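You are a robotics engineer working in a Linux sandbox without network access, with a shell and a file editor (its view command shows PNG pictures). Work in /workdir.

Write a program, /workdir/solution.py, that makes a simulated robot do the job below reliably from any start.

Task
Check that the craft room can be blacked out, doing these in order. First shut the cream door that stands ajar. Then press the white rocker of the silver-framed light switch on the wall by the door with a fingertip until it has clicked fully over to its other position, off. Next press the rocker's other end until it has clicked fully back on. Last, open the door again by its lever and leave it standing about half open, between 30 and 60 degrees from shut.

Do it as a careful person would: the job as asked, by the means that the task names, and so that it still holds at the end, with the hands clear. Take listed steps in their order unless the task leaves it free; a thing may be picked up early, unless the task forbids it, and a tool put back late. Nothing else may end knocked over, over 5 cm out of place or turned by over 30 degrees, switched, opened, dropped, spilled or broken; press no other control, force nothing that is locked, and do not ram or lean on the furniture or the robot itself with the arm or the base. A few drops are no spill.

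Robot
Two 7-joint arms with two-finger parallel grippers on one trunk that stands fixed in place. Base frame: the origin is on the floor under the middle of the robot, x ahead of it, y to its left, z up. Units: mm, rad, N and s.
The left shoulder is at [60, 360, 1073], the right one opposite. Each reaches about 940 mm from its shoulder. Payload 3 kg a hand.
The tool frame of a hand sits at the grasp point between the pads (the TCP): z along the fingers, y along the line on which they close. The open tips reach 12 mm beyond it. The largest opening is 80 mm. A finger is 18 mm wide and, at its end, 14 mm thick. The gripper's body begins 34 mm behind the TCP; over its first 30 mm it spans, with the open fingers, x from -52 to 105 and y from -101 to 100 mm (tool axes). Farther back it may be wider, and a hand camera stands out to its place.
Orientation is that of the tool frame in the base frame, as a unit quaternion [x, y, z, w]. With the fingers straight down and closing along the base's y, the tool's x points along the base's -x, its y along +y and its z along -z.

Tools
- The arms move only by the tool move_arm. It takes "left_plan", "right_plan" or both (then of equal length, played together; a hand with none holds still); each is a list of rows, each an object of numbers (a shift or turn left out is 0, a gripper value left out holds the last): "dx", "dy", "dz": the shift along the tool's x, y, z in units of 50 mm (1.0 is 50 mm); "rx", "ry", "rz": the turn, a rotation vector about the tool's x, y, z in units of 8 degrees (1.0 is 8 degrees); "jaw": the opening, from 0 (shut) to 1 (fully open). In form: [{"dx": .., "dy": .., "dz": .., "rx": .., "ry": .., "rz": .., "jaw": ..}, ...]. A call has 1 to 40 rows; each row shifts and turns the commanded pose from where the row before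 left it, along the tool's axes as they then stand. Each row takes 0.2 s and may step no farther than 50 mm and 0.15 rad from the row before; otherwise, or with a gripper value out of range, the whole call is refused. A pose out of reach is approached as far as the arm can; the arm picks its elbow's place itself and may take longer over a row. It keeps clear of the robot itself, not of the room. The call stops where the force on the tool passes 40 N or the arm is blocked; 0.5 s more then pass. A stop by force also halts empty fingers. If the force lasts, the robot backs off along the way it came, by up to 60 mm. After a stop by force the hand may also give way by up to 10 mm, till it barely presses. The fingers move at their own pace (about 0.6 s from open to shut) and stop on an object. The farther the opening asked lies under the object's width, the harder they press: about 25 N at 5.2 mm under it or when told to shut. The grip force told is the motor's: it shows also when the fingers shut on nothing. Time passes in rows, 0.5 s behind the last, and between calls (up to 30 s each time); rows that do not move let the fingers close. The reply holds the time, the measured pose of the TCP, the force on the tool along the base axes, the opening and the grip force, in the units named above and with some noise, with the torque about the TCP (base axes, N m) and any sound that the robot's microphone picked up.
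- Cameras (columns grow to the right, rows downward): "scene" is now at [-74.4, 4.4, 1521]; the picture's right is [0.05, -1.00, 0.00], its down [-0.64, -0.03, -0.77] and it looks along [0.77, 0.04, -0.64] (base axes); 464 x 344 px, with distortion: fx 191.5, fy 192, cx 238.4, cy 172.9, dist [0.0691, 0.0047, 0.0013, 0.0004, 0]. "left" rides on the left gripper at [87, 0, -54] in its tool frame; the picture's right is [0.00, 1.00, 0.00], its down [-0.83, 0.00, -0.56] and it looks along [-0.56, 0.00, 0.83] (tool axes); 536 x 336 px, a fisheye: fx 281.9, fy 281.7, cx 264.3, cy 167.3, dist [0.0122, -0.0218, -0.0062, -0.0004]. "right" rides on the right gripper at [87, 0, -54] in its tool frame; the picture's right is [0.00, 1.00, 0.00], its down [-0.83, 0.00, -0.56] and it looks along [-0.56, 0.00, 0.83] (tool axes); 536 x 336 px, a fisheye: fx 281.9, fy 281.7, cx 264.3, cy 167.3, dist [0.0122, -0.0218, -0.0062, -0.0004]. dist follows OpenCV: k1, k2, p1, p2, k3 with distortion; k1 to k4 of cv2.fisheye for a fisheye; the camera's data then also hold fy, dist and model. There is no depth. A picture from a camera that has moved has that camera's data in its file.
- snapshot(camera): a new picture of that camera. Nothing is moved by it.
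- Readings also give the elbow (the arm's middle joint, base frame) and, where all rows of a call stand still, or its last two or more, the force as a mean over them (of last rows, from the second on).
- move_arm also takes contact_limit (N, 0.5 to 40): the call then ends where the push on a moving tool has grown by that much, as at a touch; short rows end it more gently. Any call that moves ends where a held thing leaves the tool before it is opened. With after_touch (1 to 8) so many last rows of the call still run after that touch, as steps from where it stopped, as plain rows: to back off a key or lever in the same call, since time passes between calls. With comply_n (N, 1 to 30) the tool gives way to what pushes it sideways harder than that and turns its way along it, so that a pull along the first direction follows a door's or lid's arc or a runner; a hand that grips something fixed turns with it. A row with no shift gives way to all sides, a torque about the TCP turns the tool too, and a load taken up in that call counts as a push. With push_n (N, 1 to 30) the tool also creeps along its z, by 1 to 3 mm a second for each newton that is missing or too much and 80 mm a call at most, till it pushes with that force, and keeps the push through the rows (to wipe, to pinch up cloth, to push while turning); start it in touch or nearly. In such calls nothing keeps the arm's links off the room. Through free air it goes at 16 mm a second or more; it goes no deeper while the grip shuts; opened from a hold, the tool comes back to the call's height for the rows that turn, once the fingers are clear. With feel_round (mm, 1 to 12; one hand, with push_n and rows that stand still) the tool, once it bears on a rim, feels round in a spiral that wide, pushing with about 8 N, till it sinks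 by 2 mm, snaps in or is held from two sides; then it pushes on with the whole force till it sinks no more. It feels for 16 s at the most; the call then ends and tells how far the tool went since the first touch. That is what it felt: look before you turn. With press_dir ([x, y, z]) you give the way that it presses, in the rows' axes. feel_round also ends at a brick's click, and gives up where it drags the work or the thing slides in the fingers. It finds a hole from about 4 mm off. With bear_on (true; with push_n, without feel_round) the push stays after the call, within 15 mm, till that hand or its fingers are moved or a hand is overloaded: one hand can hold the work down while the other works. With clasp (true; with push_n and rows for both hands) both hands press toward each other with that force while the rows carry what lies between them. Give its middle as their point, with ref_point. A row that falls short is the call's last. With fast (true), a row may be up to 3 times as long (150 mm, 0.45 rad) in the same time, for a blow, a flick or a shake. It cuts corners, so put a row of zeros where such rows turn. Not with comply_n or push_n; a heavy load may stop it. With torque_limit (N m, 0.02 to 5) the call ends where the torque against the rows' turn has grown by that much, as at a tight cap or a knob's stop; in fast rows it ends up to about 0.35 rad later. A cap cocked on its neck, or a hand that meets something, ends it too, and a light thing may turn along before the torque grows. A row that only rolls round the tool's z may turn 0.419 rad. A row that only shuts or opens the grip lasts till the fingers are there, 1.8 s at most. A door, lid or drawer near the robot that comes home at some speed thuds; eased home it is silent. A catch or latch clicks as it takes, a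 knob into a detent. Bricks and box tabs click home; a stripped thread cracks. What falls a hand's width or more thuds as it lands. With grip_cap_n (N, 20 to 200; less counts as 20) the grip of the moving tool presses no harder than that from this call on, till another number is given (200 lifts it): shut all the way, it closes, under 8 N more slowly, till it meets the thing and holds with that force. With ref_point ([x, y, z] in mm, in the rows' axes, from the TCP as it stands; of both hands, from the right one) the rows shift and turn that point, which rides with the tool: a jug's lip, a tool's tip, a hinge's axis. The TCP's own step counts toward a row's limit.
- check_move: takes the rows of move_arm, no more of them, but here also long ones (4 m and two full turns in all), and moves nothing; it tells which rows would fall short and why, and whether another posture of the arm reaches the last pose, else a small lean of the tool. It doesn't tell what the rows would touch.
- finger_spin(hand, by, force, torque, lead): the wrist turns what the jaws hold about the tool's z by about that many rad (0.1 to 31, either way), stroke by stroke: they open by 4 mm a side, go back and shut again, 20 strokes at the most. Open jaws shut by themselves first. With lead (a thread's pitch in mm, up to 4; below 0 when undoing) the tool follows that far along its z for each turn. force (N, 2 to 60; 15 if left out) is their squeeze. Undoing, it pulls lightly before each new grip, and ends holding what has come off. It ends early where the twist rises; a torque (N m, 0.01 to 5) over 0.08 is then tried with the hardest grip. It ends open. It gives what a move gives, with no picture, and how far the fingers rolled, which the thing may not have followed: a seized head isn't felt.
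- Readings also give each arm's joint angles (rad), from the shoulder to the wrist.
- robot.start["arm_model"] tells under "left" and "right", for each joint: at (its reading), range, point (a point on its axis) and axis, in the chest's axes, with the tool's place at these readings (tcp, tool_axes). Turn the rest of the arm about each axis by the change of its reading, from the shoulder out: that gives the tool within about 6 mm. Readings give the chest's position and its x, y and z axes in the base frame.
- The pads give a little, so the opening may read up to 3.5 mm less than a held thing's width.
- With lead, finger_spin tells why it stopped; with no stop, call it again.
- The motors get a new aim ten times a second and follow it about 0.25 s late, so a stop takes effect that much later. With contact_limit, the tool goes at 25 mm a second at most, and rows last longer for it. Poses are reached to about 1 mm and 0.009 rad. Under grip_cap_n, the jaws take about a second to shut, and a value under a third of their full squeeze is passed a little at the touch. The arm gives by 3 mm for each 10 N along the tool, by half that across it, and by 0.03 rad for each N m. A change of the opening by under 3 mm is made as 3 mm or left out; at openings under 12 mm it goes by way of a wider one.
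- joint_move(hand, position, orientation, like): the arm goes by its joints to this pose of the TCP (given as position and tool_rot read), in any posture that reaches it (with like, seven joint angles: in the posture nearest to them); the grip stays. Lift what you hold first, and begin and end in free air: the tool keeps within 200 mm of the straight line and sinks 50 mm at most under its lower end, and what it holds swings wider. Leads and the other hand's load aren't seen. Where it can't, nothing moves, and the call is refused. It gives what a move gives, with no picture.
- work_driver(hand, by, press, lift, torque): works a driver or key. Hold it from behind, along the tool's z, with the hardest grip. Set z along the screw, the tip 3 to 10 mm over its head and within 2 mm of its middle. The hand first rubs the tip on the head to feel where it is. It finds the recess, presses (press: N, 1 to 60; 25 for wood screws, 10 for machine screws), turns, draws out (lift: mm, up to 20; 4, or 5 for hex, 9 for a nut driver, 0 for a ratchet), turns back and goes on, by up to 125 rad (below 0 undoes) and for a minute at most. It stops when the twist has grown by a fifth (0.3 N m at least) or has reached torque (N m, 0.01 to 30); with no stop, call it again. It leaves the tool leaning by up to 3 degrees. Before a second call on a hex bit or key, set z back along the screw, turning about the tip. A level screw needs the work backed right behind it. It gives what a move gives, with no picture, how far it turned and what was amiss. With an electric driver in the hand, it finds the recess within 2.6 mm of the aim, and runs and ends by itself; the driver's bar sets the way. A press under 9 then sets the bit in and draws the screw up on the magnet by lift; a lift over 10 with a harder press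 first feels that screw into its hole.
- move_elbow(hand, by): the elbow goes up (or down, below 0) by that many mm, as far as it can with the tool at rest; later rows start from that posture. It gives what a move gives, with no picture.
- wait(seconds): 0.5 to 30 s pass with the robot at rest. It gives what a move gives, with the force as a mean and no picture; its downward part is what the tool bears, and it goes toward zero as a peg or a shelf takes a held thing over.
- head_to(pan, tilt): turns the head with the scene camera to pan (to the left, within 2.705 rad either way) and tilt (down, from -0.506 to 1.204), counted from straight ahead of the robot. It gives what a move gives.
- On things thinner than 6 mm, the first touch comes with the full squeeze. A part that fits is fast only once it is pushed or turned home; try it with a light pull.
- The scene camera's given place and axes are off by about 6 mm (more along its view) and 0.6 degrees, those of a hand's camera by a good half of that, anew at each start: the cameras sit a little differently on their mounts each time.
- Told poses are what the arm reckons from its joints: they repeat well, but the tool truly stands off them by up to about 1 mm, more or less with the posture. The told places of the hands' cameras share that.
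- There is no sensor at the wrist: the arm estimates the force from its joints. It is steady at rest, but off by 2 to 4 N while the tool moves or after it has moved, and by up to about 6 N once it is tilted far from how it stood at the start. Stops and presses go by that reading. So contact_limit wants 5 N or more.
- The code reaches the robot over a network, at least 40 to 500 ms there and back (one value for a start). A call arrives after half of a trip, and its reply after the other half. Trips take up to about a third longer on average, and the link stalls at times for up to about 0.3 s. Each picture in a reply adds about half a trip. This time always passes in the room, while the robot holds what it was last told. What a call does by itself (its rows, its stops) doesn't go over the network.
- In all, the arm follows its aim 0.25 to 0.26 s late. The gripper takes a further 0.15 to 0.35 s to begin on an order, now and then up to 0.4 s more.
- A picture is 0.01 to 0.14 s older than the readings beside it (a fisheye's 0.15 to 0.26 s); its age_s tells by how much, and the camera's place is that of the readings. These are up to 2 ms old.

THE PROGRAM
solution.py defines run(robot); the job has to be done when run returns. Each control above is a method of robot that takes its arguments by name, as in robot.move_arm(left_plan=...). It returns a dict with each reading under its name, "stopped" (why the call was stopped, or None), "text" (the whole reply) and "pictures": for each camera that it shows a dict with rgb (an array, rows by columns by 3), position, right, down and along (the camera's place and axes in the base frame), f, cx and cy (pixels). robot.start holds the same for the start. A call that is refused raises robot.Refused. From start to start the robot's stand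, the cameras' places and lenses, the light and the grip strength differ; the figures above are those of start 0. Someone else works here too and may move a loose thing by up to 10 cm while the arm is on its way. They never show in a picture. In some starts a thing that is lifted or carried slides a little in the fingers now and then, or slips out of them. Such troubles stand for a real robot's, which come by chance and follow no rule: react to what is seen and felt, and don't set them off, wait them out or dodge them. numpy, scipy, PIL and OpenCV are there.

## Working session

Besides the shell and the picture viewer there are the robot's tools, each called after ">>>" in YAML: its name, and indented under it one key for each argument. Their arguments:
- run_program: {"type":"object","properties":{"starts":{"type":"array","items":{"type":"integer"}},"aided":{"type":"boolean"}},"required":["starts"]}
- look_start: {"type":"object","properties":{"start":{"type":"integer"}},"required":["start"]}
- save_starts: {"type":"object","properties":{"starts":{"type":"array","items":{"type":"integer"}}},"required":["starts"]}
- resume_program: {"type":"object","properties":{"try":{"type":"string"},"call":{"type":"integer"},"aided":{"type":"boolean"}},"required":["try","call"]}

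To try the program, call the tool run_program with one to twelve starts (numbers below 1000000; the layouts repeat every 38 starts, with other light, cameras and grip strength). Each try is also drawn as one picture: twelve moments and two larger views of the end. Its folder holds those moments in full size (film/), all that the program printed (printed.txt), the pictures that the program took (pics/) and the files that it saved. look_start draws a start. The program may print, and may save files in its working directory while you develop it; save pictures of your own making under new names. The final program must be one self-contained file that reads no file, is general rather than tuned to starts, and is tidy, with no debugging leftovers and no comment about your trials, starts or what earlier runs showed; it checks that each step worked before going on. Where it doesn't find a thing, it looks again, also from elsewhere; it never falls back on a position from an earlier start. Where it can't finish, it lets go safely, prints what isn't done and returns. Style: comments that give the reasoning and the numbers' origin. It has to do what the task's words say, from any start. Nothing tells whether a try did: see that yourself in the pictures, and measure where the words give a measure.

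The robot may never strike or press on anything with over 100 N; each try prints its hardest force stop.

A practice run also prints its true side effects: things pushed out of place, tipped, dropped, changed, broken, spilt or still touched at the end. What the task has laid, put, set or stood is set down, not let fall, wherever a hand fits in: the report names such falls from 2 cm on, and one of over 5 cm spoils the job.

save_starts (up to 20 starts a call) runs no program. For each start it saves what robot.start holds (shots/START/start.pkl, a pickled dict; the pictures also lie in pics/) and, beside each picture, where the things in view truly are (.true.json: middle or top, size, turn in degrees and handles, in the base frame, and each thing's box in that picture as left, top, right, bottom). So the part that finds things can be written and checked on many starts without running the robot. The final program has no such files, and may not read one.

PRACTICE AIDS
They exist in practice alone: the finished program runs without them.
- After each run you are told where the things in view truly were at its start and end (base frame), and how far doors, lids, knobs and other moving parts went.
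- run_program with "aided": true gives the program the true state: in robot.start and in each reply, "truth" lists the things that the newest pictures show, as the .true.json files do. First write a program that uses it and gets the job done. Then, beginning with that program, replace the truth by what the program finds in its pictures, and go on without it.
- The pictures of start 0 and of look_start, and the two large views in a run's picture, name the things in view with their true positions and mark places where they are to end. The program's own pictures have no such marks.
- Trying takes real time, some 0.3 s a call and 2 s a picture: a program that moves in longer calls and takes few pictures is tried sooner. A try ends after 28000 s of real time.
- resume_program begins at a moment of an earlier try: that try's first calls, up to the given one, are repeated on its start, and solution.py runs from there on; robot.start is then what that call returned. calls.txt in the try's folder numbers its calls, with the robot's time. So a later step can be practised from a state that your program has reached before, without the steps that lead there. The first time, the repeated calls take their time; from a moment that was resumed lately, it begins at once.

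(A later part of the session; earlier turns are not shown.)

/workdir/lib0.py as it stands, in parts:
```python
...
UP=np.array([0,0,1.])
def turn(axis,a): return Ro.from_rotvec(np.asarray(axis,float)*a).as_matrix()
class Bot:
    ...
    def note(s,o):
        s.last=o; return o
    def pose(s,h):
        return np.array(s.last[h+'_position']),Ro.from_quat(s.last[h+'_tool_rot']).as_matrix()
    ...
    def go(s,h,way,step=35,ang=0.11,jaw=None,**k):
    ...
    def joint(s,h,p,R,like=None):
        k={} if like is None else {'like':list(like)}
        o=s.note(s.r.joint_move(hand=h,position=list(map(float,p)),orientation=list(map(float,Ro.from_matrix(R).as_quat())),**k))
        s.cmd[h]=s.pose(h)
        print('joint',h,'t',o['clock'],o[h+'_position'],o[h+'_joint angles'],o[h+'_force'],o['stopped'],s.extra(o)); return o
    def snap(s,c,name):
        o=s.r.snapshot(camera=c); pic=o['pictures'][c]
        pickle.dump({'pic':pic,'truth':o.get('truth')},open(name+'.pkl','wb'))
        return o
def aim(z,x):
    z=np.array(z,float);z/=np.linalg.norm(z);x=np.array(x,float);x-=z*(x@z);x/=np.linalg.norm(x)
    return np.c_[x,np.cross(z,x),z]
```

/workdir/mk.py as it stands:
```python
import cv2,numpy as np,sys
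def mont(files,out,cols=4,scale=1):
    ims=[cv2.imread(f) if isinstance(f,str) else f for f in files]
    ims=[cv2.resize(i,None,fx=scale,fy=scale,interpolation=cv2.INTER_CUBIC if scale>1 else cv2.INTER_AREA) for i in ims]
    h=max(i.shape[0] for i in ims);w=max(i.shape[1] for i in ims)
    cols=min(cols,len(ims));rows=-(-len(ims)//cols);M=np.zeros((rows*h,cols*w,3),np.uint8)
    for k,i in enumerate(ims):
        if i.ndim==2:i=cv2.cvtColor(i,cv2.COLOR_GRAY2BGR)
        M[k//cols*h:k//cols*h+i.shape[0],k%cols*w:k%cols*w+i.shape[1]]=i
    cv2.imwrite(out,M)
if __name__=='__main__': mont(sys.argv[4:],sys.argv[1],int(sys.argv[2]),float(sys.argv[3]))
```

View /workdir/pics/a.png

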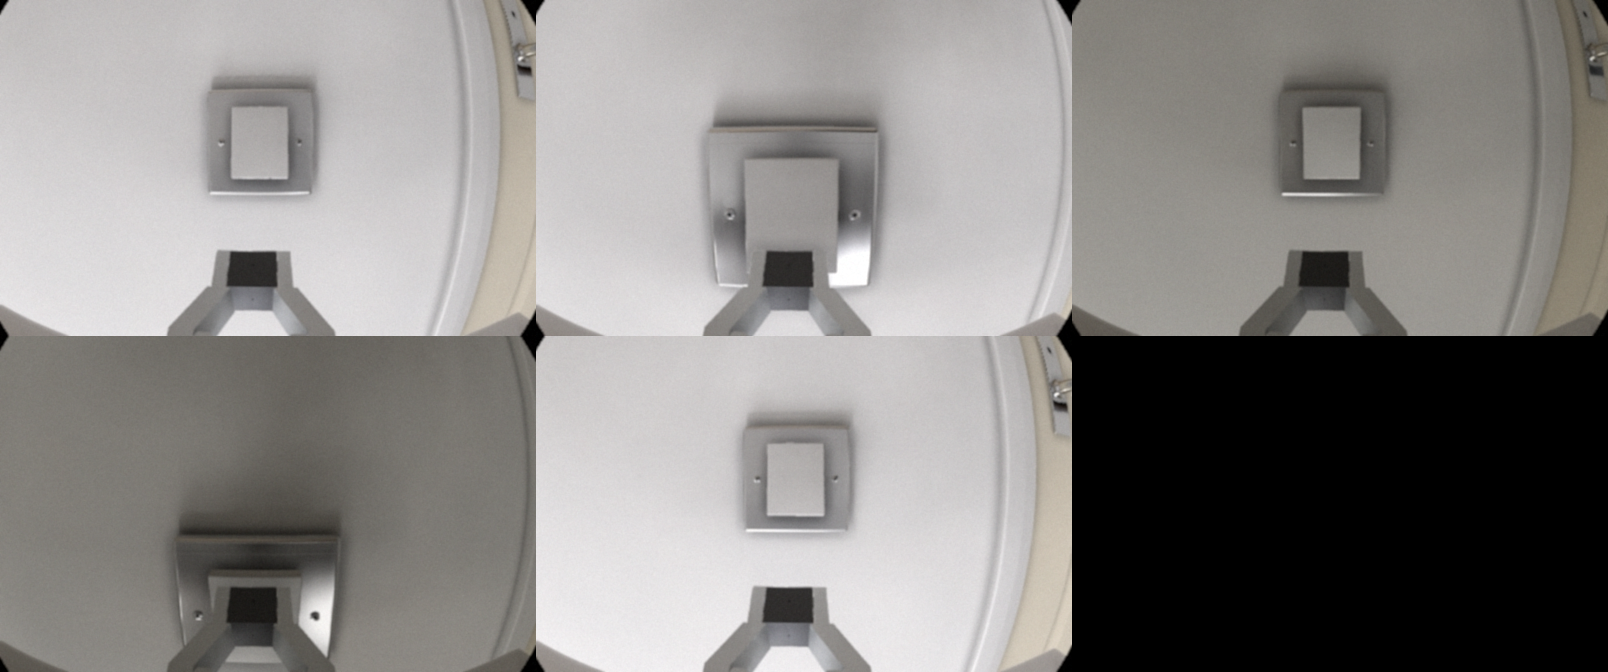

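```bash
cd /workdir; cat > e4.py <<'E'
def run(robot):
    b=Bot(robot)
    T={t['name']:t for t in robot.start['truth']}; H=np.array(T['door']['pivot']); H[2]=0
    def grasp(ang,lev,yaw=24,pitch=15,s=70,back=0):
        a=np.radians(ang);d=np.array([-np.sin(a),-np.cos(a),0]);n=np.array([-np.cos(a),np.sin(a),0])
        piv=H+1020*UP+720*d-4.7*n
        R=turn(-d,np.radians(pitch))@turn(UP,np.radians(yaw))@aim(-n,d)
        L=turn(n,np.radians(lev))
        return piv+L@(-s*d+58*n-back*R[:,2]),L@R
    p,R=grasp(0,0,back=260)
    b.joint('right',p,R,like=[0.3,0.0,0.5,2.4,-2.3,0.8,0.8])
    b.snap('right','l0');b.snap('scene','sc')
    b.go('right',[grasp(0,0,back=100)],jaw=0.7)
    b.snap('right','l1')
    b.go('right',[grasp(0,0,back=30)])
    b.go('right',[grasp(0,0)],step=5,contact_limit=8)
    b.snap('right','l2')
    o=b.note(robot.move_arm(right_plan=[{'jaw':0}]*2)); print(o['right_opening'],o['right_force'],o['right_finger_force'])
    b.snap('right','l3')
    for lev in (10,20,30,36):
        b.go('right',[grasp(0,lev-5),grasp(0,lev)],ang=0.05)
    b.snap('right','l4')
    for a in (0.5,1,2,3):
        b.go('right',[grasp(a,36)],step=4)
    b.go('right',[grasp(3,l) for l in (30,24,18,12,6,0)])
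    for a in (10,17,24,30,34,38):
        b.go('right',[grasp(x,0) for x in np.linspace(a-3,a,4)],step=12)
    b.snap('right','l5');b.snap('scene','sc2')
    o=b.note(robot.move_arm(right_plan=[{'jaw':0.7}]*2))
    b.go('right',[grasp(38,0,back=35)],step=10)
    b.snap('scene','sc3')
E
cat lib0.py e4.py > solution.py
```

```text
(no output)
```

>>> resume_program:
  try: "runs/006_start0"
  call: 52
  aided: true

```text
start 0: the program ran to its end; ended at 141 s after 31 calls; force stops 0; side effects: none; picture: runs/007_start0/film.png
truly, at the start (base frame, mm): door middle [670.0, 307.0, 999.0], turned to 15.0 degrees (shut 0.0, open 100.0); light switch rocker middle [736.0, -350.0, 1143.0], turned to 7.0 degrees (shut -7.0, open 7.0); door lever middle [595.0, 28.0, 1021.0], turned to -0.0 degrees (shut 0.0, open 40.0)
truly, at the end (base frame, mm): door middle [571.0, 341.0, 999.0], turned to 30.2 degrees (shut 0.0, open 100.0); light switch rocker middle [736.0, -350.0, 1143.0], turned to 7.0 degrees (shut -7.0, open 7.0); door lever middle [426.0, 92.0, 1021.0], turned to -0.0 degrees (shut 0.0, open 40.0)
truly, parts that move: door turns from 0 (shut) to 100 (open) degrees: 15 at the start, -0 to 30.2 on the way, 30.2 at the end; light switch rocker turns from -7 (shut) to 7 (open) degrees: 7 at the start, -7 to 7 on the way, 7 at the end; door lever turns from 0 (shut) to 40 (open) degrees: -0 at the start, -0 to 31.2 on the way, -0 at the end
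 q [ 0.99  0.56 -0.52  1.72 -2.18  0.21  0.48] [] [0.6, 7.0, 30.9]
r t 117.5 p [682.1  33.4 987.1] err [-1.   3.7  8.2] 0.009 F [-0.2, 4.5, 16.1] T [-0.23, -0.38, 0.26] open 16.0 q [ 1.01  0.55 -0.53  1.75 -2.15  0.23  0.46] [] [1.1, 7.0, 31.0]
r t 119.1 p [671.2  34.5 986.8] err [-0.4  3.6  7.9] 0.011 F [0.2, 3.4, 16.3] T [-0.07, -0.32, 0.25] open 16.3 q [ 1.07  0.53 -0.57  1.79 -2.12  0.25  0.45] [] [2.1, 7.0, 31.2]
r t 120.6 p [659.8  36.  986.9] err [-0.3  3.7  8. ] 0.009 F [0.4, 4.3, 18.6] T [-0.18, -0.23, 0.12] open 16.3 q [ 1.1   0.5  -0.57  1.83 -2.08  0.29  0.43] [] [3.1, 7.0, 31.2]
r t 123.0 p [ 660.7   44.9 1022.9] err [-0.1 -0.8  2.9] 0.021 F [-0.7, -3.6, 6.1] T [-0.58, -0.43, -0.07] open 17.3 q [ 0.85  0.39 -0.26  1.87 -2.67  0.46  1.39] ['heard: thud'] [3.0, 7.0, -0.0]
r t 125.6 p [ 582.8   60.4 1022.7] err [ 0.2 -0.7  2.7] 0.014 F [-1.9, -5.5, 6.2] T [-0.55, -0.56, -0.07] open 17.6 q [ 1.02  0.26 -0.29  2.1  -2.32  0.64  1.16] [] [10.0, 7.0, -0.0]
r t 127.9 p [ 506.5   85.6 1023. ] err [-0.5 -0.4  3. ] 0.017 F [-3.7, -8.8, 7.6] T [-0.41, -0.52, 0.24] open 17.6 q [ 1.13  0.19 -0.2   2.22 -2.    0.87  1.  ] [] [17.1, 7.0, -0.0]
r t 130.3 p [ 433.6  119.7 1022.8] err [-1.3 -0.2  2.8] 0.017 F [-5.6, -10.8, 7.3] T [-0.45, -0.39, 0.34] open 17.6 q [ 1.24  0.2  -0.09  2.21 -1.72  1.09  0.92] [] [24.1, 7.0, -0.0]
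r t 132.5 p [ 374.5  156.3 1022.8] err [-2.3  0.6  2.8] 0.020 F [-7.0, -10.6, 7.0] T [-0.25, -0.61, 0.34] open 17.6 q [ 1.32  0.28 -0.01  2.11 -1.51  1.29  0.88] [] [30.2, 7.0, -0.0]
r t 133.7 p [ 375.   156.  1022.8] err [ 34.7 -26.9   2.8] 0.064 F [-6.8, -10.4, 6.5] T [-0.35, -0.59, 0.36] open 17.6 q [ 1.32  0.28 -0.01  2.11 -1.51  1.29  0.88] ['right hand out of reach, approached as far as the arm can: row 1 (row 1: the arm would meet the other arm; short by 11.0 mm and 0.017 rad)'] [30.2, 7.0, -0.0]
r t 134.9 p [ 375.   156.  1022.8] err [ 69.2 -56.6   2.8] 0.133 F [-6.8, -10.3, 6.5] T [-0.35, -0.6, 0.35] open 17.6 q [ 1.32  0.28 -0.01  2.11 -1.51  1.29  0.88] ['right hand out of reach, approached as far as the arm can: row 1 (row 1: the arm would meet the other arm; short by 11.0 mm and 0.017 rad)'] [30.2, 7.0, -0.0]
r t 139.8 p [ 374.3  157.5 1022.9] err [101.6 -62.9  -5.4] 0.132 F [-2.0, -2.3, -0.1] T [0.18, -0.72, 0.23] open 56.3 q [ 1.32  0.28 -0.    2.11 -1.51  1.29  0.89] ['right hand out of reach, approached as far as the arm can: row 1 (row 1: the arm would meet the other arm; short by 7.0 mm and 0.017 rad)'] [30.2, 7.0, -0.0]
```

```bash
cd /workdir; cut -c1-300 runs/007_start0/printed.txt | head -11; python3 mk.py pics/a.png 3 1 $(ls runs/007_start0/pics/*.png | grep -v 000_ | tail -9)
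```

```text
joint right t 95.7 [465.5, -64.0, 1081.5] [0.721, -0.339, -0.07, 2.623, -2.688, 0.52, 1.307] [-1.1, -2.7, -0.3] None []
r t 99.1 p [ 606.5    0.9 1043.5] err [ 0.  -0.4 -0.1] 0.002 F [-3.1, -2.0, 0.2] T [-0.05, -0.36, -0.11] open 56.0 q [ 0.7   0.17 -0.11  2.14 -2.82  0.51  1.45] [] [-0.0, 7.0, -0.0]
r t 101.3 p [ 667.7   29.9 1025.9] err [-0.5  0.1 -1.2] 0.002 F [-3.2, -0.4, -0.5] T [-0.11, -0.71, -0.17] open 56.0 q [ 0.67  0.37 -0.09  1.89 -2.83  0.45  1.47] [] [-0.0, 7.0, -0.0]
r t 103.5 p [ 694.3   41.3 1019.3] err [-0.4 -0.7 -0.7] 0.002 F [-2.9, -1.3, 0.1] T [-0.21, -0.47, -0.01] open 56.0 q [ 0.65  0.46 -0.09  1.76 -2.84  0.42  1.47] [] [-0.0, 7.0, -0.0]
17.9 [-2.5, -1.9, 5.4] 25.0
r t 108.9 p [ 695.1   40.8 1014.6] err [ 0.4 -0.1  6.8] 0.009 F [-2.7, -2.0, 12.8] T [-0.47, -0.16, 0.24] open 16.6 q [ 0.71  0.48 -0.17  1.72 -2.7   0.33  1.21] [] [0.0, 7.0, 6.9]
r t 110.7 p [ 695.    39.1 1004.1] err [0.3 1.3 8. ] 0.008 F [-2.0, -1.0, 15.2] T [-0.23, -0.11, 0.25] open 16.3 q [ 0.82  0.52 -0.31  1.7  -2.53  0.26  0.96] [] [0.0, 7.0, 15.8]
r t 112.4 p [693.8  35.7 994. ] err [-0.9  3.1  9. ] 0.002 F [-1.2, 3.3, 18.2] T [-0.44, -0.22, 0.26] open 16.0 q [ 0.92  0.55 -0.44  1.69 -2.33  0.21  0.68] [] [0.1, 7.0, 24.7]
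r t 114.0 p [693.9  32.4 987.8] err [-0.8  3.8  8.9] 0.004 F [-0.1, 4.6, 17.5] T [-0.33, -0.15, 0.38] open 16.0 q [ 0.98  0.57 -0.52  1.7  -2.2   0.2   0.49] [] [0.1, 7.0, 30.6]
r t 116.1 p [688.6  32.9 987.4] err [-0.3  3.8  8.5] 0.010 F [0.2, 4.4, 17.0] T [-0.34, -0.36, 0.23] open 16.0 q [ 0.99  0.56 -0.52  1.72 -2.18  0.21  0.48] [] [0.6, 7.0, 30.9]
r t 117.5 p [682.1  33.4 987.1] err [-1.   3.7  8.2] 0.009 F [-0.2, 4.5, 16.1] T [-0.23, -0.38, 0.26] open 16.0 q [ 1.01  0.55 -0.53  1.75 -2.15  0.23  0.46] [] [1.1, 7.0, 31.0]
```

View /workdir/pics/a.png

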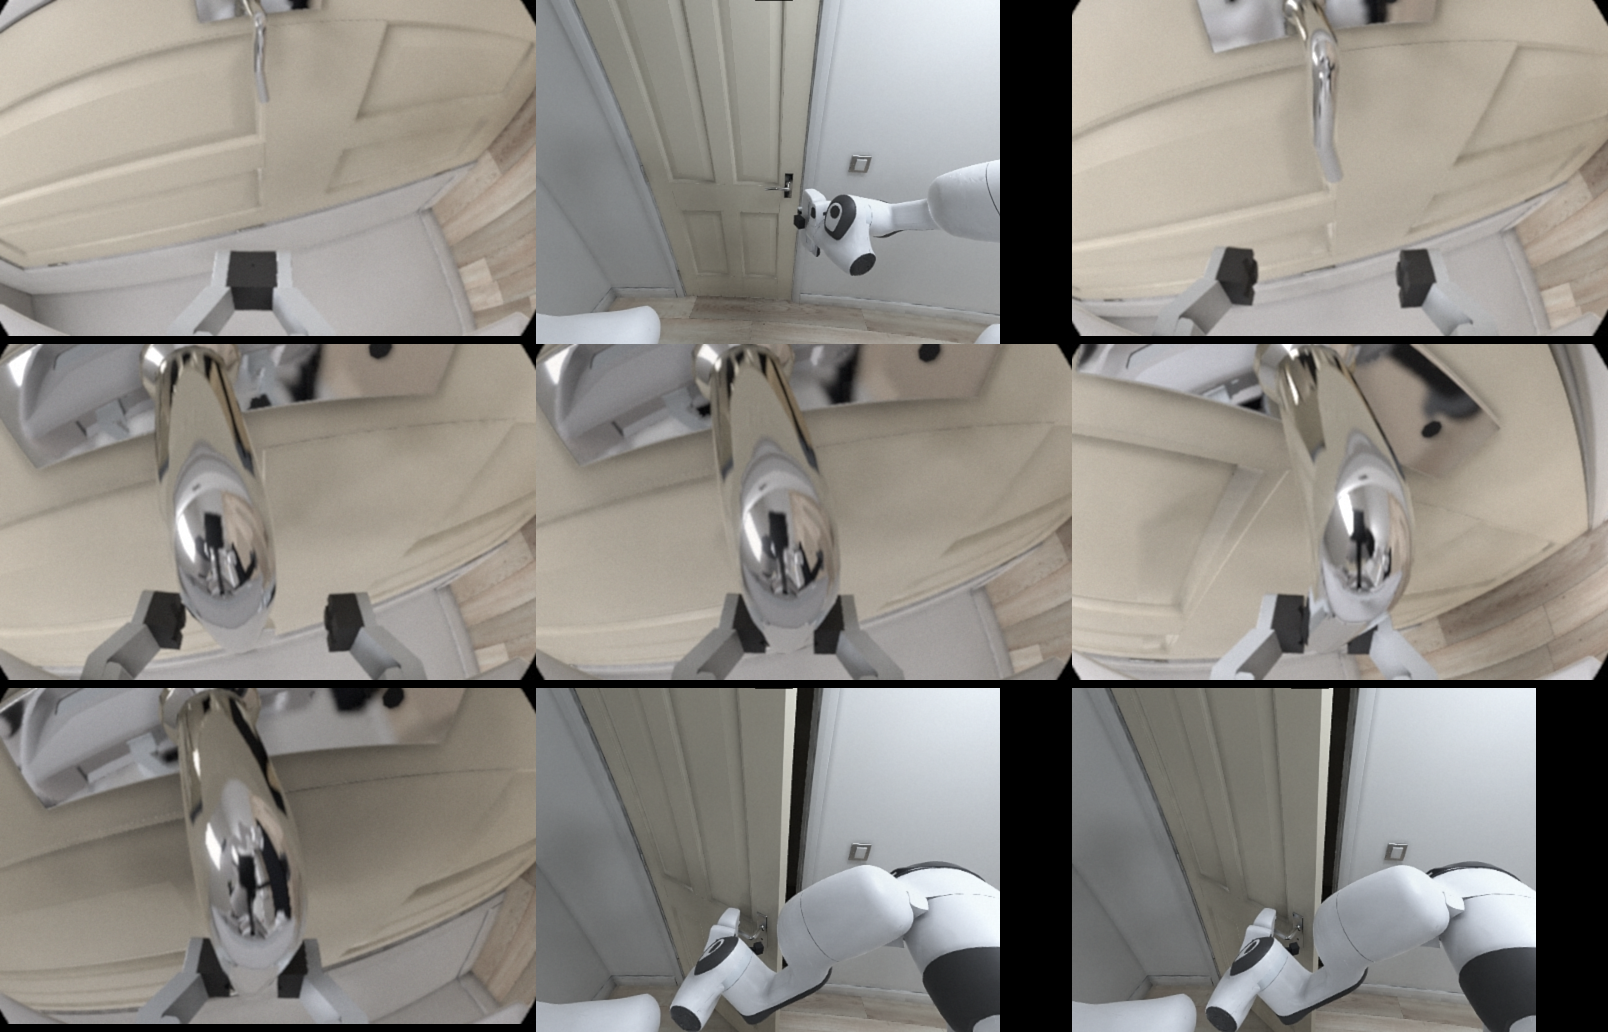

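```bash
cd /workdir; cat > cam.py <<'E'
import numpy as np,cv2,pickle
def project(pic,P):
    d=np.asarray(P,float)-pic['position']
    x,y,z=d@pic['right'],d@pic['down'],d@pic['along'];k=pic['dist']
    if pic['model']=='fisheye':
        r=np.hypot(x,y)+1e-9;t=np.arctan2(r,z);t2=t*t
        s=t*(1+t2*(k[0]+t2*(k[1]+t2*(k[2]+t2*k[3]))))/r;u,v=x*s,y*s
    else:
        x,y=x/z,y/z;r2=x*x+y*y;s=1+r2*(k[0]+r2*(k[1]+r2*k[4]))
        u=x*s+2*k[2]*x*y+k[3]*(r2+2*x*x);v=y*s+k[2]*(r2+2*y*y)+2*k[3]*x*y
    return np.stack([pic['f']*u+pic['cx'],pic['fy']*v+pic['cy']],-1)
def rect(pic,o,a,b,ra,rb,k=3,img=None):
    A,B=np.meshgrid(np.arange(*ra,1/k),np.arange(*rb,1/k))
    uv=project(pic,o+A[...,None]*a+B[...,None]*b).astype(np.float32)
    im=cv2.remap(np.ascontiguousarray(pic['rgb'][...,::-1]) if img is None else img,uv[...,0],uv[...,1],cv2.INTER_CUBIC)
    return im
def grid(im,ra,rb,k,st=20):
    for x in range(-400,400,st):
        if ra[0]<=x<ra[1]: cv2.line(im,(int((x-ra[0])*k),0),(int((x-ra[0])*k),8),(0,0,255),1);cv2.putText(im,str(x),(int((x-ra[0])*k)-8,20),0,0.35,(0,0,255))
        if rb[0]<=x<rb[1]: cv2.line(im,(0,int((x-rb[0])*k)),(8,int((x-rb[0])*k)),(0,0,255),1);cv2.putText(im,str(x),(10,int((x-rb[0])*k)+4),0,0.35,(0,0,255))
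        for y in range(-400,400,st): cv2.circle(im,(int((x-ra[0])*k),int((y-rb[0])*k)),1,(0,0,255),-1)
    return im
E
cat > t4.py <<'E'
from cam import *;from mk import mont
UP=np.array([0,0,1.])
ims=[];top=[]
for f,ang in [('005_start0/v0',15),('005_start0/v2',0),('004_start0/h0',15)]:
    pic=pickle.load(open(f'runs/{f}.pkl','rb'))['pic']
    a=np.radians(ang);d=np.array([-np.sin(a),-np.cos(a),0]);n=np.array([-np.cos(a),np.sin(a),0])
    piv=np.array([748,692,1020.])+720*d-4.7*n
    ims.append(grid(rect(pic,piv+3*n,d,-UP,(-100,80),(-80,110),2.6),(-100,80),(-80,110),2.6))
    top.append(grid(rect(pic,piv,d,n,(-160,20+20),(-20,100),2.4),(-160,40),(-20,100),2.4))
mont(ims+top,'pics/a.png',3)
ims=[]
for f in ['s0','s1_1','s2_1']:
    pic=pickle.load(open(f'runs/006_start0/{f}.pkl','rb'))['pic']
    ims.append(grid(rect(pic,np.array([737,-350,1143.]),np.array([0,-1.,0]),-UP,(-60,60),(-60,60),3.5),(-60,60),(-60,60),3.5,10))
mont(ims,'pics/b.png',3)
E
python3 t4.py
```

```text
(no output)
```

View /workdir/pics/a.png

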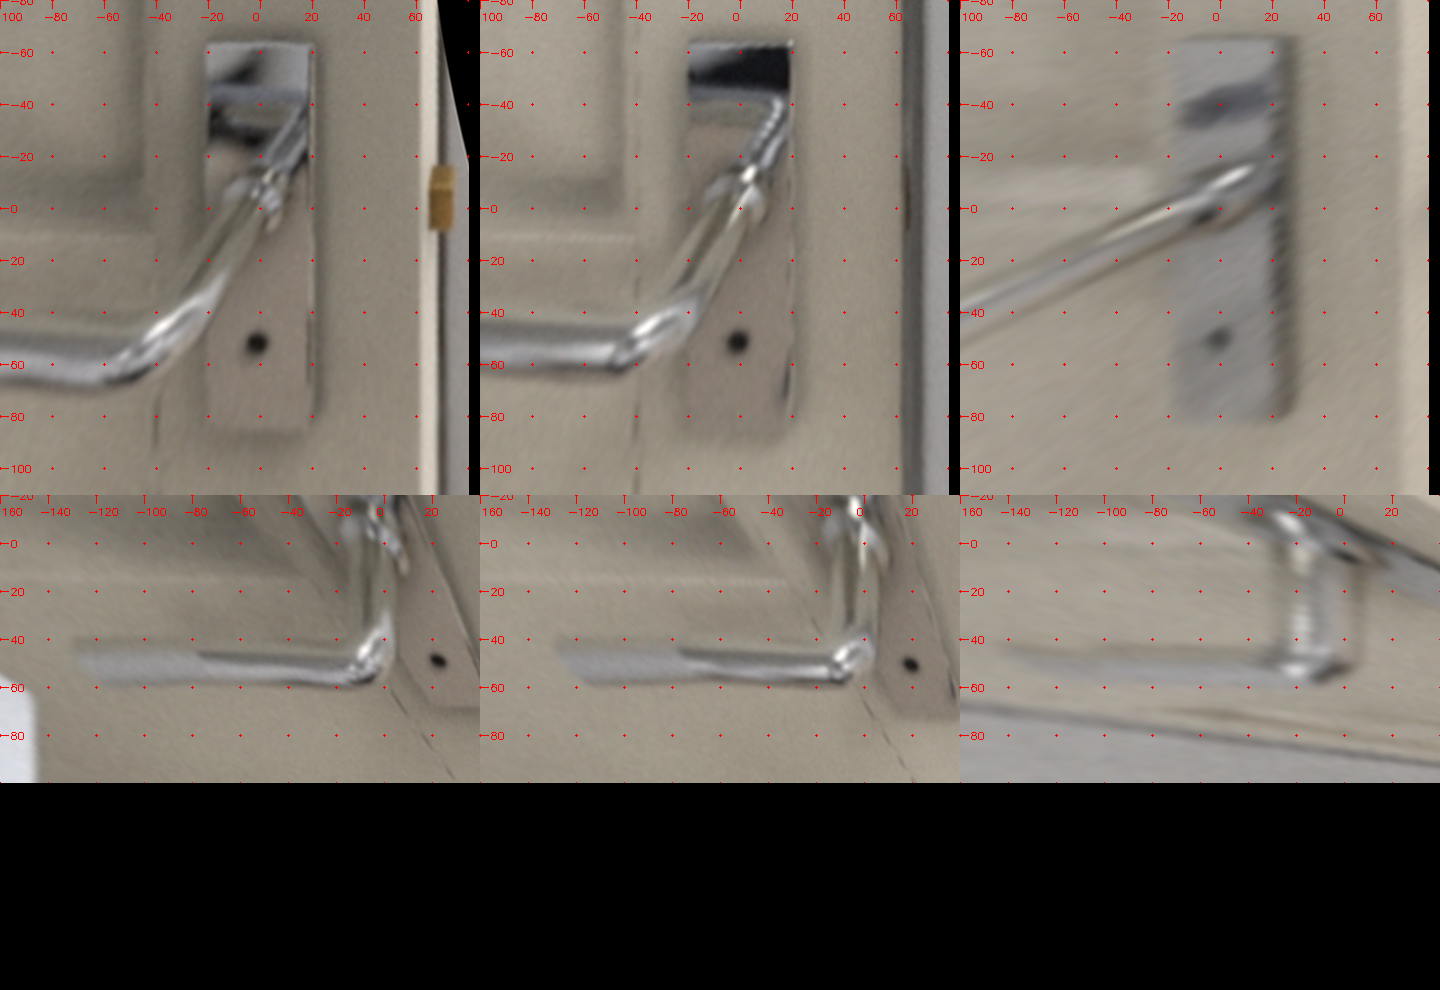

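View /workdir/pics/b.png

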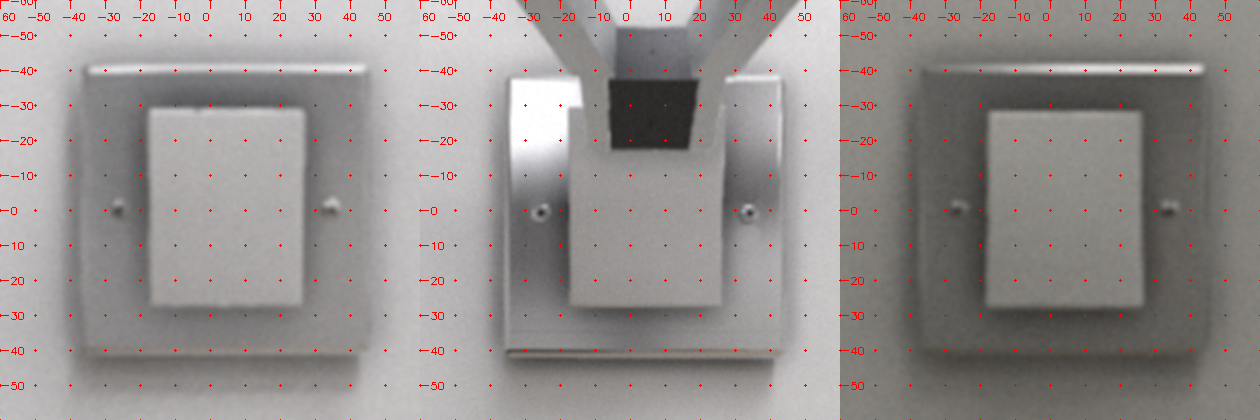

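```bash
cd /workdir; cat > e5.py <<'E'
def run(robot):
    b=Bot(robot); rng=np.random.default_rng(int(robot.start['left_position'][0]*10))
    T={t['name']:t for t in robot.start['truth']}; H=np.array(T['door']['pivot']); H[2]=0; SW=np.array(T['light switch rocker']['pivot'])
    def frame(ang):
        a=np.radians(ang);d=np.array([-np.sin(a),-np.cos(a),0]);n=np.array([-np.cos(a),np.sin(a),0])
        return H+1020*UP+720*d-4.7*n,d,n
    def tool(ang,yaw,pitch):
        _,d,n=frame(ang);return turn(-d,np.radians(pitch))@turn(UP,np.radians(yaw))@aim(-n,d)
    def grasp(ang,lev,yaw=12,pitch=15,s=80,out=50,back=-2):
        piv,d,n=frame(ang);R=tool(ang,yaw,pitch);L=turn(n,np.radians(lev))
        return piv+L@(-s*d+out*n-back*R[:,2]),L@R
    def bend(ang,back=-2): return grasp(ang,0,48,10,6,45,back)
    def view(ang,e,yaw,pitch,noise=0):
        piv,d,n=frame(ang);R=tool(ang,yaw,pitch)
        return piv+e[0]*d+e[1]*n+e[2]*UP-R@[87,0,-54]+rng.normal(0,noise,3),R
    def views(ang,name,noise):
        for i,(e,yaw,pitch) in enumerate([((40,210,150),-5,20),((130,200,30),15,10),((20,210,-60),-5,0)]):
            b.go('right',[view(ang,e,yaw,pitch,noise)]);b.snap('right',f'{name}{i}')
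    p,R=b.pose('left')
    b.go('left',[(np.array([380,p[1]+30,p[2]]),R)])
    b.joint('left',[60,840,1300],turn(UP,np.pi/2)@R,like=[-1.57,-0.2,0,1.7,0,1.6,0])
    p,R=b.pose('right')
    b.go('right',[(np.array([400,p[1],p[2]]),R),(np.array([400,-360,1280.]),R)])
    robot.head_to(pan=0.1,tilt=0.55);b.snap('scene','sc_ajar')
    b.joint('right',[370,20,1150],aim([1,-0.2,-0.2],[0,-1,0]),like=[0.7,-0.4,0.3,2.5,-1.6,1.2,0.6])
    b.snap('right','far')
    views(15,'ajar',8)
    def push(a,back=0):
        piv,d,n=frame(a);R=tool(7,0,6);return piv+150*UP+(14+back)*n,R
    b.go('right',[push(15,120),push(15,30)],jaw=0)
    b.go('right',[push(a) for a in (15,12,9,6,3,0,-2)],step=5,contact_limit=7)
    p,R=b.cmd['right']
    b.go('right',[(p+[35,0,0],R)],step=1,contact_limit=28)
    b.go('right',[push(0,120)])
    b.note(robot.move_arm(right_plan=[{'jaw':1}]))
    views(0,'shut',2)
    robot.head_to(pan=0.5,tilt=0.3);b.snap('scene','sc_shut')
    b.go('right',[(np.array([420,-50,1200.]),tool(0,-5,20))])
    R=aim([np.cos(.5),0,-np.sin(.5)],[0,0,-1])
    b.joint('right',[470,-330,1250],R,like=[0,-0.8,0,2.7,0,0.2,0])
    b.snap('right','swfar')
    b.go('right',[(SW+[-140,30,70]+rng.normal(0,5,3),R)]);b.snap('right','sw0')
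    b.go('right',[(SW+[-110,-30,40]+rng.normal(0,5,3),R)]);b.snap('right','sw1')
    b.go('right',[(np.array([470,-330,1250.]),R)])
    b.joint('right',*grasp(0,0,back=230),like=[0.6,-0.2,0.2,2.5,-2.3,0.8,0.9])
    b.go('right',[grasp(0,0,back=35)],jaw=0.7)
    b.go('right',[grasp(0,0)],step=5,contact_limit=8)
    o=b.note(robot.move_arm(right_plan=[{'jaw':0}]*2)); print(o['right_opening'],o['right_force'],o['right_finger_force'])
    b.go('right',[grasp(0,l) for l in range(4,41,4)],ang=0.08)
    b.go('right',[grasp(a,40) for a in (1,2,3)],step=5)
    b.go('right',[grasp(3,l) for l in (36,30,24,18,12,8,5,3,1.5,0)])
    b.go('right',[grasp(x,0) for x in np.arange(4,16.)],step=15,comply_n=6)
    o=b.note(robot.move_arm(right_plan=[{'jaw':0.7}]*2))
    b.go('right',[grasp(15,0,back=60)],step=15)
    b.go('right',[view(15,(130,200,110),15,15)]);b.snap('right','mid')
    b.go('right',[bend(15,80),bend(15,35)])
    b.go('right',[bend(15)],step=5,contact_limit=8)
    o=b.note(robot.move_arm(right_plan=[{'jaw':0}]*2)); print(o['right_opening'],o['right_force'],o['right_finger_force'])
    b.snap('right','bend')
    b.go('right',[bend(x) for x in np.arange(16,41.)],step=15,comply_n=6)
    o=b.note(robot.move_arm(right_plan=[{'jaw':0.7}]*2))
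    b.go('right',[bend(40,45)],step=15)
    p,R=b.cmd['right']
    b.go('right',[(p+[-20,-150,0],R),(np.array([330,-250,1100.]),R)])
    robot.head_to(pan=0.3,tilt=0.8);b.snap('scene','sc_open')
E
cat lib0.py e5.py > solution.py
```

```text
(no output)
```

>>> run_program:
  starts: [3,7]
  aided: true

```text
start 3: the program ran to its end; ended at 95 s after 57 calls; force stops 0; side effects: none; picture: runs/008_start3/film.png
truly, at the start (base frame, mm): door middle [670.0, 307.0, 999.0], turned to 15.0 degrees (shut 0.0, open 100.0); light switch rocker middle [736.0, -350.0, 1143.0], turned to 7.0 degrees (shut -7.0, open 7.0); door lever middle [595.0, 28.0, 1021.0], turned to -0.0 degrees (shut 0.0, open 40.0)
truly, at the end (base frame, mm): door middle [669.0, 307.0, 999.0], turned to 15.1 degrees (shut 0.0, open 100.0); light switch rocker middle [736.0, -350.0, 1143.0], turned to 7.0 degrees (shut -7.0, open 7.0); door lever middle [593.0, 29.0, 1021.0], turned to -0.0 degrees (shut 0.0, open 40.0)
truly, parts that move: door turns from 0 (shut) to 100 (open) degrees: 15 at the start, -0 to 15.2 on the way, 15.1 at the end; light switch rocker turns from -7 (shut) to 7 (open) degrees: 7 at the start, 7 to 7 on the way, 7 at the end; door lever turns from 0 (shut) to 40 (open) degrees: -0 at the start, -0 to 32 on the way, -0 at the end
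5.5 q [ 0.61  0.55  0.01  1.75 -2.04  0.67  0.13] [] [0.1, 7.0, 31.6]
r t 66.6 p [669.9  41.9 977.4] err [-0.3  5.4  9.5] 0.015 F [0.2, 2.8, 4.3] T [0.39, -0.43, 0.58] open 15.5 q [ 0.66  0.49  0.03  1.85 -1.97  0.76  0.14] [] [3.1, 7.0, 32.0]
r t 69.1 p [ 672.    54.8 1018.1] err [ 0.8 -0.8 -1.4] 0.004 F [0.0, -8.5, -8.2] T [0.16, -0.51, 0.68] open 15.5 q [ 0.56  0.43  0.1   1.86 -2.27  0.64  0.95] ['heard: thud'] [3.0, 7.0, -0.0]
r t 72.1 p [ 539.    85.2 1018. ] err [-1.5 -0.2 -1.5] 0.007 F [-2.9, -10.1, -5.1] T [0.14, -0.49, 0.64] open 15.5 q [ 0.73  0.28  0.21  2.11 -1.87  1.02  0.86] [] [15.2, 7.0, -0.0]
r t 76.6 p [ 481.9   88.3 1037. ] err [1.3 0.1 1.8] 0.010 F [0.0, -4.9, -5.4] T [0.11, -0.55, 0.56] open 55.5 q [ 0.78  0.18  0.27  2.21 -1.77  1.09  0.84] [] [15.1, 7.0, -0.0]
r t 78.1 p [ 393.6    9.7 1123.5] err [1.2 0.9 1.2] 0.005 F [0.0, -4.6, -5.0] T [0.09, -0.5, 0.45] open 55.5 q [ 0.8  -0.34  0.28  2.56 -1.61  0.96  0.71] [] [15.1, 7.0, -0.0]
r t 80.0 p [ 454.6  -28.3 1036.3] err [-40.7 -21.9  12.2] 0.038 F [-1.2, -6.2, -4.7] T [0.33, -0.34, 0.75] open 55.5 q [ 0.7  -0.2   0.05  2.67 -2.87  0.8   1.54] ['right hand out of reach, approached as far as the arm can: row 6 (row 6: joint 5 at its end (1 is at the shoulder); short by 8.0 mm and 0.035 rad)'] [15.1, 7.0, -0.0]
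r t 82.6 p [ 474.4  -14.2 1032.8] err [-51.5 -28.1  13. ] 0.039 F [-0.6, -6.0, -5.8] T [0.23, -0.52, 0.51] open 55.5 q [ 1.75 -0.23 -1.03  2.61 -2.87  0.85  1.34] ['right hand out of reach, approached as far as the arm can: row 6 (row 6: joint 5 at its end (1 is at the shoulder); short by 6.0 mm and 0.017 rad)'] [15.1, 7.0, -0.0]
0.0 [-0.5, -5.9, -5.9] 18.8
r t 85.2 p [ 488.    -0.6 1027.9] err [ 227.9 -171.8    8.1] 0.391 F [-0.1, -6.6, -5.0] T [0.3, -0.45, 0.67] open 0.0 q [ 1.78 -0.12 -1.05  2.55 -2.86  0.83  1.43] ['right hand out of reach, approached as far as the arm can: row 2 (row 2: joint 5 at its end (1 is at the shoulder); short by 7.0 mm and 0.0 rad)'] [15.1, 7.0, -0.0]
r t 91.8 p [ 213.2  160.6 1023.4] err [-0.8 -3.8 -1.8] 0.009 F [-0.2, -5.1, -4.6] T [0.11, -0.36, 0.63] open 56.1 q [ 2.32  0.23 -0.7   2.31 -1.48  1.3   1.03] [] [15.1, 7.0, -0.0]
r t 93.9 p [ 232.   -59.1 1043.6] err [-98.  190.9 -56.4] 0.011 F [-0.7, -5.5, -6.3] T [0.14, -0.52, 0.69] open 56.1 q [ 2.24 -0.62 -0.6   3.   -1.7   1.75  1.01] ["right hand out of reach, approached as far as the arm can: row 8 (row 8: the arm would meet the robot's body; short by 21.0 mm and 0.0 rad)"] [15.1, 7.0, -0.0]

start 7: the program ran to its end; ended at 101 s after 57 calls; force stops 0; side effects: none; picture: runs/008_start7/film.png
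truly, at the start (base frame, mm): door middle [770.0, 357.0, 999.0], turned to 15.0 degrees (shut 0.0, open 100.0); light switch rocker middle [836.0, -300.0, 1143.0], turned to 7.0 degrees (shut -7.0, open 7.0); door lever middle [695.0, 78.0, 1021.0], turned to -0.0 degrees (shut 0.0, open 40.0)
truly, at the end (base frame, mm): door middle [770.0, 357.0, 999.0], turned to 15.0 degrees (shut 0.0, open 100.0); light switch rocker middle [836.0, -300.0, 1143.0], turned to 7.0 degrees (shut -7.0, open 7.0); door lever middle [695.0, 78.0, 1021.0], turned to -0.0 degrees (shut 0.0, open 40.0)
truly, parts that move: door turns from 0 (shut) to 100 (open) degrees: 15 at the start, -0 to 15.1 on the way, 15 at the end; light switch rocker turns from -7 (shut) to 7 (open) degrees: 7 at the start, 7 to 7 on the way, 7 at the end; door lever turns from 0 (shut) to 40 (open) degrees: -0 at the start, -0 to 31.9 on the way, -0 at the end
] open 15.5 q [ 0.38  0.92  0.33  1.22 -1.97  0.69 -0.23] [] [0.1, 7.0, 31.7]
r t 72.5 p [769.2  91.6 977.4] err [-1.   5.1  9.5] 0.014 F [2.9, 6.3, 8.0] T [0.59, 0.18, 0.15] open 15.5 q [ 0.42  0.83  0.32  1.36 -1.96  0.8  -0.16] [] [3.1, 7.0, 31.9]
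r t 75.1 p [ 771.9  104.2 1018.2] err [ 0.7 -1.4 -1.3] 0.018 F [0.4, -3.8, 0.6] T [-0.42, 0.05, 0.29] open 15.8 q [ 0.3   0.8   0.43  1.37 -2.2   0.64  0.57] ['heard: thud'] [2.9, 7.0, -0.0]
r t 78.0 p [ 639.2  134.7 1018.1] err [-1.3 -0.7 -1.4] 0.013 F [-1.1, -2.3, -1.7] T [-0.02, 0.01, 0.36] open 15.8 q [ 0.45  0.58  0.48  1.73 -1.98  1.04  0.68] [] [15.1, 7.0, -0.0]
r t 81.7 p [ 581.7  136.9 1036.4] err [ 1.1 -1.3  1.2] 0.012 F [-0.5, -0.9, 0.5] T [0.22, 0.05, 0.01] open 55.6 q [ 0.48  0.46  0.52  1.87 -1.91  1.11  0.72] [] [15.0, 7.0, -0.0]
r t 83.5 p [ 492.6   57.8 1122.5] err [ 0.2 -1.   0.2] 0.014 F [-0.2, -1.4, -0.3] T [0.25, 0.1, 0.01] open 55.6 q [ 0.4  -0.05  0.55  2.27 -1.75  0.91  0.72] [] [15.0, 7.0, -0.0]
r t 85.3 p [ 549.6   23.5 1040.8] err [-45.7 -20.1  16.7] 0.074 F [2.1, -1.2, -0.9] T [0.2, 0.07, -0.02] open 55.6 q [ 0.28  0.09  0.42  2.32 -2.85  0.73  1.48] ['right hand out of reach, approached as far as the arm can: row 6 (row 6: joint 5 at its end (1 is at the shoulder); short by 15.0 mm and 0.07 rad)'] [15.0, 7.0, -0.0]
r t 87.0 p [ 565.7   34.  1037.4] err [-60.2 -29.9  17.6] 0.073 F [-0.6, -1.5, -0.2] T [0.27, 0.12, -0.1] open 55.6 q [-0.47  0.33  1.17  2.28 -2.86  0.78  1.22] ['right hand out of reach, approached as far as the arm can: row 5 (row 5: joint 5 at its end (1 is at the shoulder); short by 6.0 mm and 0.017 rad)'] [15.0, 7.0, -0.0]
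0.0 [-0.4, -1.6, -0.2] 34.9
r t 90.0 p [ 573.1   40.4 1035.5] err [ 213.  -180.8   15.7] 0.365 F [1.9, -1.6, 1.5] T [0.19, 0.36, 0.05] open 0.0 q [-0.43  0.37  1.14  2.24 -2.85  0.78  1.18] ['right hand out of reach, approached as far as the arm can: row 1 (row 1: joint 5 at its end (1 is at the shoulder); short by 2.0 mm and 0.0 rad)'] [15.0, 7.0, -0.0]
r t 96.4 p [ 313.5  211.  1023.9] err [-0.5 -3.4 -1.3] 0.009 F [1.4, -1.2, 0.0] T [0.36, 0.05, 0.1] open 56.5 q [ 0.43  0.6   1.12  2.15 -2.03  1.7   0.89] [] [15.0, 7.0, -0.0]
r t 99.6 p [ 313.3  -88.6 1059. ] err [-16.7 161.4 -41. ] 0.014 F [0.9, 0.4, -0.2] T [0.19, 0.23, -0.13] open 56.5 q [ 0.67 -0.74  0.53  3.02 -1.78  0.8   1.09] ["right hand out of reach, approached as far as the arm can: row 10 (row 10: the arm would meet the robot's body; short by 8.0 mm and 0.0 rad)"] [15.0, 7.0, -0.0]
```

```bash
cd /workdir; cat > show.sh <<'E'
#!/bin/bash
sed -e 's/ T \[[^]]*\]//' -e 's/the commanded pose now lies[^"]*//' -e 's/the force on the tool changed by as much as was asked/touch/' -e 's/right hand out of reach, approached as far as the arm can/OOR/' $1/printed.txt | cut -c1-${2:-230}
E
chmod +x show.sh; ./show.sh runs/008_start3 | head -26; python3 mk.py pics/a.png 4 0.8 $(ls runs/008_start3/pics/*.png | grep -v 000_ | head -12)
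```

```text
l t 1.4 p [ 380.1  246.6 1257.3] err [ 0.1 -0.2 -0.6] 0.004 F [2.4, 0.0, 0.1] open 80.0 q [ 0.13 -0.68  0.14  2.21  0.09  1.6   0.24] [] [15.0, 7.0, -0.0]
joint left t 4.9 [59.5, 839.7, 1299.9] [-1.511, -0.209, -0.051, 1.714, -0.009, 1.641, 0.007] [-0.1, 1.2, 0.5] None []
r t 7.1 p [ 399.4 -360.5 1279.6] err [-0.6 -0.5 -0.4] 0.004 F [0.2, 0.5, -0.3] open 80.0 q [ 0.1  -0.65 -0.07  2.14 -0.04  1.65  0.04] [] [15.0, 7.0]
joint right t 11.1 [370.1, 20.3, 1149.8] [0.838, -0.264, 0.401, 2.445, -1.412, 1.279, 0.564] [-0.2, -5.8, -4.5] None []
r t 12.3 p [ 443.3   80.7 1147.4] err [-0.1  0.  -0.2] 0.005 F [-1.5, -4.7, -2.6] open 80.0 q [ 0.79  0.06  0.38  2.06 -1.31  1.37  0.47] [] [15.0, 7.0, -0.0]
r t 13.8 p [ 390.2   19.5 1034. ] err [-0.4 -0.7  0. ] 0.006 F [-0.9, -5.7, -3.7] open 80.0 q [ 0.78 -0.09  0.39  2.58 -1.79  1.17  0.99] [] [15.0, 7.0, -0.0]
r t 15.2 p [441.7  77.8 965. ] err [ 0.3 -0.7 -0.1] 0.009 F [-1.0, -5.7, -3.9] open 80.0 q [ 0.87  0.51  0.38  2.09 -1.68  1.72  0.99] [] [15.0, 7.0, -0.0]
r t 17.8 p [ 523.     6.  1170.6] err [-0.7 -0.7  0.6] 0.002 F [-1.3, -6.2, -4.7] open 0.0 q [ 0.63 -0.11  0.26  2.29 -1.8   1.03  0.65] [] [15.0, 7.0, -0.0]
r t 27.7 p [ 719.   -27.4 1171.3] err [-44.8   0.5   1.3] 0.002 F [-1.6, -5.4, -4.7] open 0.0 q [ 0.46  0.25  0.12  1.83 -2.    0.78  0.63] ["stopped in row 4 (right hand): touch; "] [1.5, 7.0, -0.0]
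r t 34.0 p [ 737.6  -27.6 1171.4] err [-16.4  -0.2   0.1] 0.011 F [-4.8, -5.7, -4.8] open 0.0 q [ 0.45  0.3   0.11  1.76 -2.02  0.76  0.63] ['heard: click', "stopped in row 29 (right hand): touch; "] [-0.0, 7.0, -0.0]
r t 35.3 p [ 620.2  -28.6 1170.3] err [ 1.5 -0.6  0.3] 0.007 F [-1.2, -5.3, -4.1] open 0.0 q [ 0.52  0.02  0.17  2.13 -1.94  0.89  0.67] [] [-0.0, 7.0, -0.0]
r t 38.0 p [ 597.4   16.7 1148.5] err [1.  1.  0.6] 0.013 F [0.2, -4.0, -3.6] open 80.0 q [ 0.54  0.05  0.2   2.06 -1.62  0.78  0.39] [] [-0.0, 7.0, -0.0]
r t 39.5 p [ 582.6  -59.7 1050.4] err [-0.3 -0.1  0.5] 0.007 F [-1.5, -5.7, -5.5] open 80.0 q [ 0.45  0.01  0.12  2.36 -2.65  0.68  1.27] [] [-0.0, 7.0, -0.0]
r t 41.0 p [604.2  32.6 956.6] err [-0.2 -0.6  0.5] 0.011 F [0.1, -5.8, -4.2] open 80.0 q [ 0.63  0.5   0.22  2.08 -2.18  1.31  1.04] [] [-0.0, 7.0, -0.0]
r t 45.0 p [ 420.9  -48.5 1202.3] err [0.9 1.5 2.3] 0.013 F [-0.6, -4.2, -3.8] open 80.0 q [ 0.71 -0.53  0.21  2.53 -1.35  0.86  0.24] [] [-0.0, 7.0, -0.0]
joint right t 47.6 [470.4, -330.3, 1249.9] [-0.017, -0.922, 0.093, 2.848, -0.01, 0.145, 0.096] [-0.6, -4.1, -4.4] None []
r t 49.0 p [ 595.2 -321.4 1217.7] err [-0.5  1.8  0. ] 0.000 F [-0.5, -5.0, -4.3] open 80.0 q [-0.16 -0.41  0.22  2.59 -0.03 -0.11  0.13] [] [-0.0, 7.0, -0.0]
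r t 50.0 p [ 620.1 -376.  1182.2] err [-0.6  1.6  0.5] 0.006 F [-0.6, -3.9, -4.4] open 80.0 q [ 0.12 -0.27 -0.17  2.57 -0.1  -0.23  0.04] [] [-0.0, 7.0, -0.0]
r t 51.7 p [ 468.9 -329.8 1249.8] err [-1.1  0.2 -0.2] 0.004 F [-0.1, -4.0, -2.4] open 80.0 q [-0.   -0.93  0.07  2.85 -0.04  0.15  0.11] [] [-0.0, 7.0]
joint right t 55.3 [485.5, 4.6, 1078.5] [0.574, -0.145, 0.229, 2.456, -2.155, 0.681, 0.962] [-0.6, -5.6, -4.8] None []
r t 57.0 p [ 669.6   44.3 1029.4] err [-0.  -0.4  0.5] 0.003 F [-2.2, -5.7, -5.5] open 56.1 q [ 0.48  0.39  0.16  1.88 -2.35  0.6   0.98] [] [-0.0, 7.0, -0.0]
r t 59.2 p [ 704.9   51.6 1019.5] err [ 0.3 -0.8  0. ] 0.003 F [-1.6, -4.7, -5.0] open 56.1 q [ 0.49  0.5   0.12  1.74 -2.36  0.56  0.96] [] [-0.0, 7.0, -0.0]
16.1 [-1.4, -4.8, -6.8] 22.8
r t 64.2 p [704.   39.1 977.8] err [-0.6  5.8  9.9] 0.013 F [0.2, 6.2, 4.8] open 15.5 q [ 0.61  0.55  0.01  1.75 -2.04  0.67  0.13] [] [0.1, 7.0, 31.6]
r t 66.6 p [669.9  41.9 977.4] err [-0.3  5.4  9.5] 0.015 F [0.2, 2.8, 4.3] open 15.5 q [ 0.66  0.49  0.03  1.85 -1.97  0.76  0.14] [] [3.1, 7.0, 32.0]
r t 69.1 p [ 672.    54.8 1018.1] err [ 0.8 -0.8 -1.4] 0.004 F [0.0, -8.5, -8.2] open 15.5 q [ 0.56  0.43  0.1   1.86 -2.27  0.64  0.95] ['heard: thud'] [3.0, 7.0, -0.0]
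```

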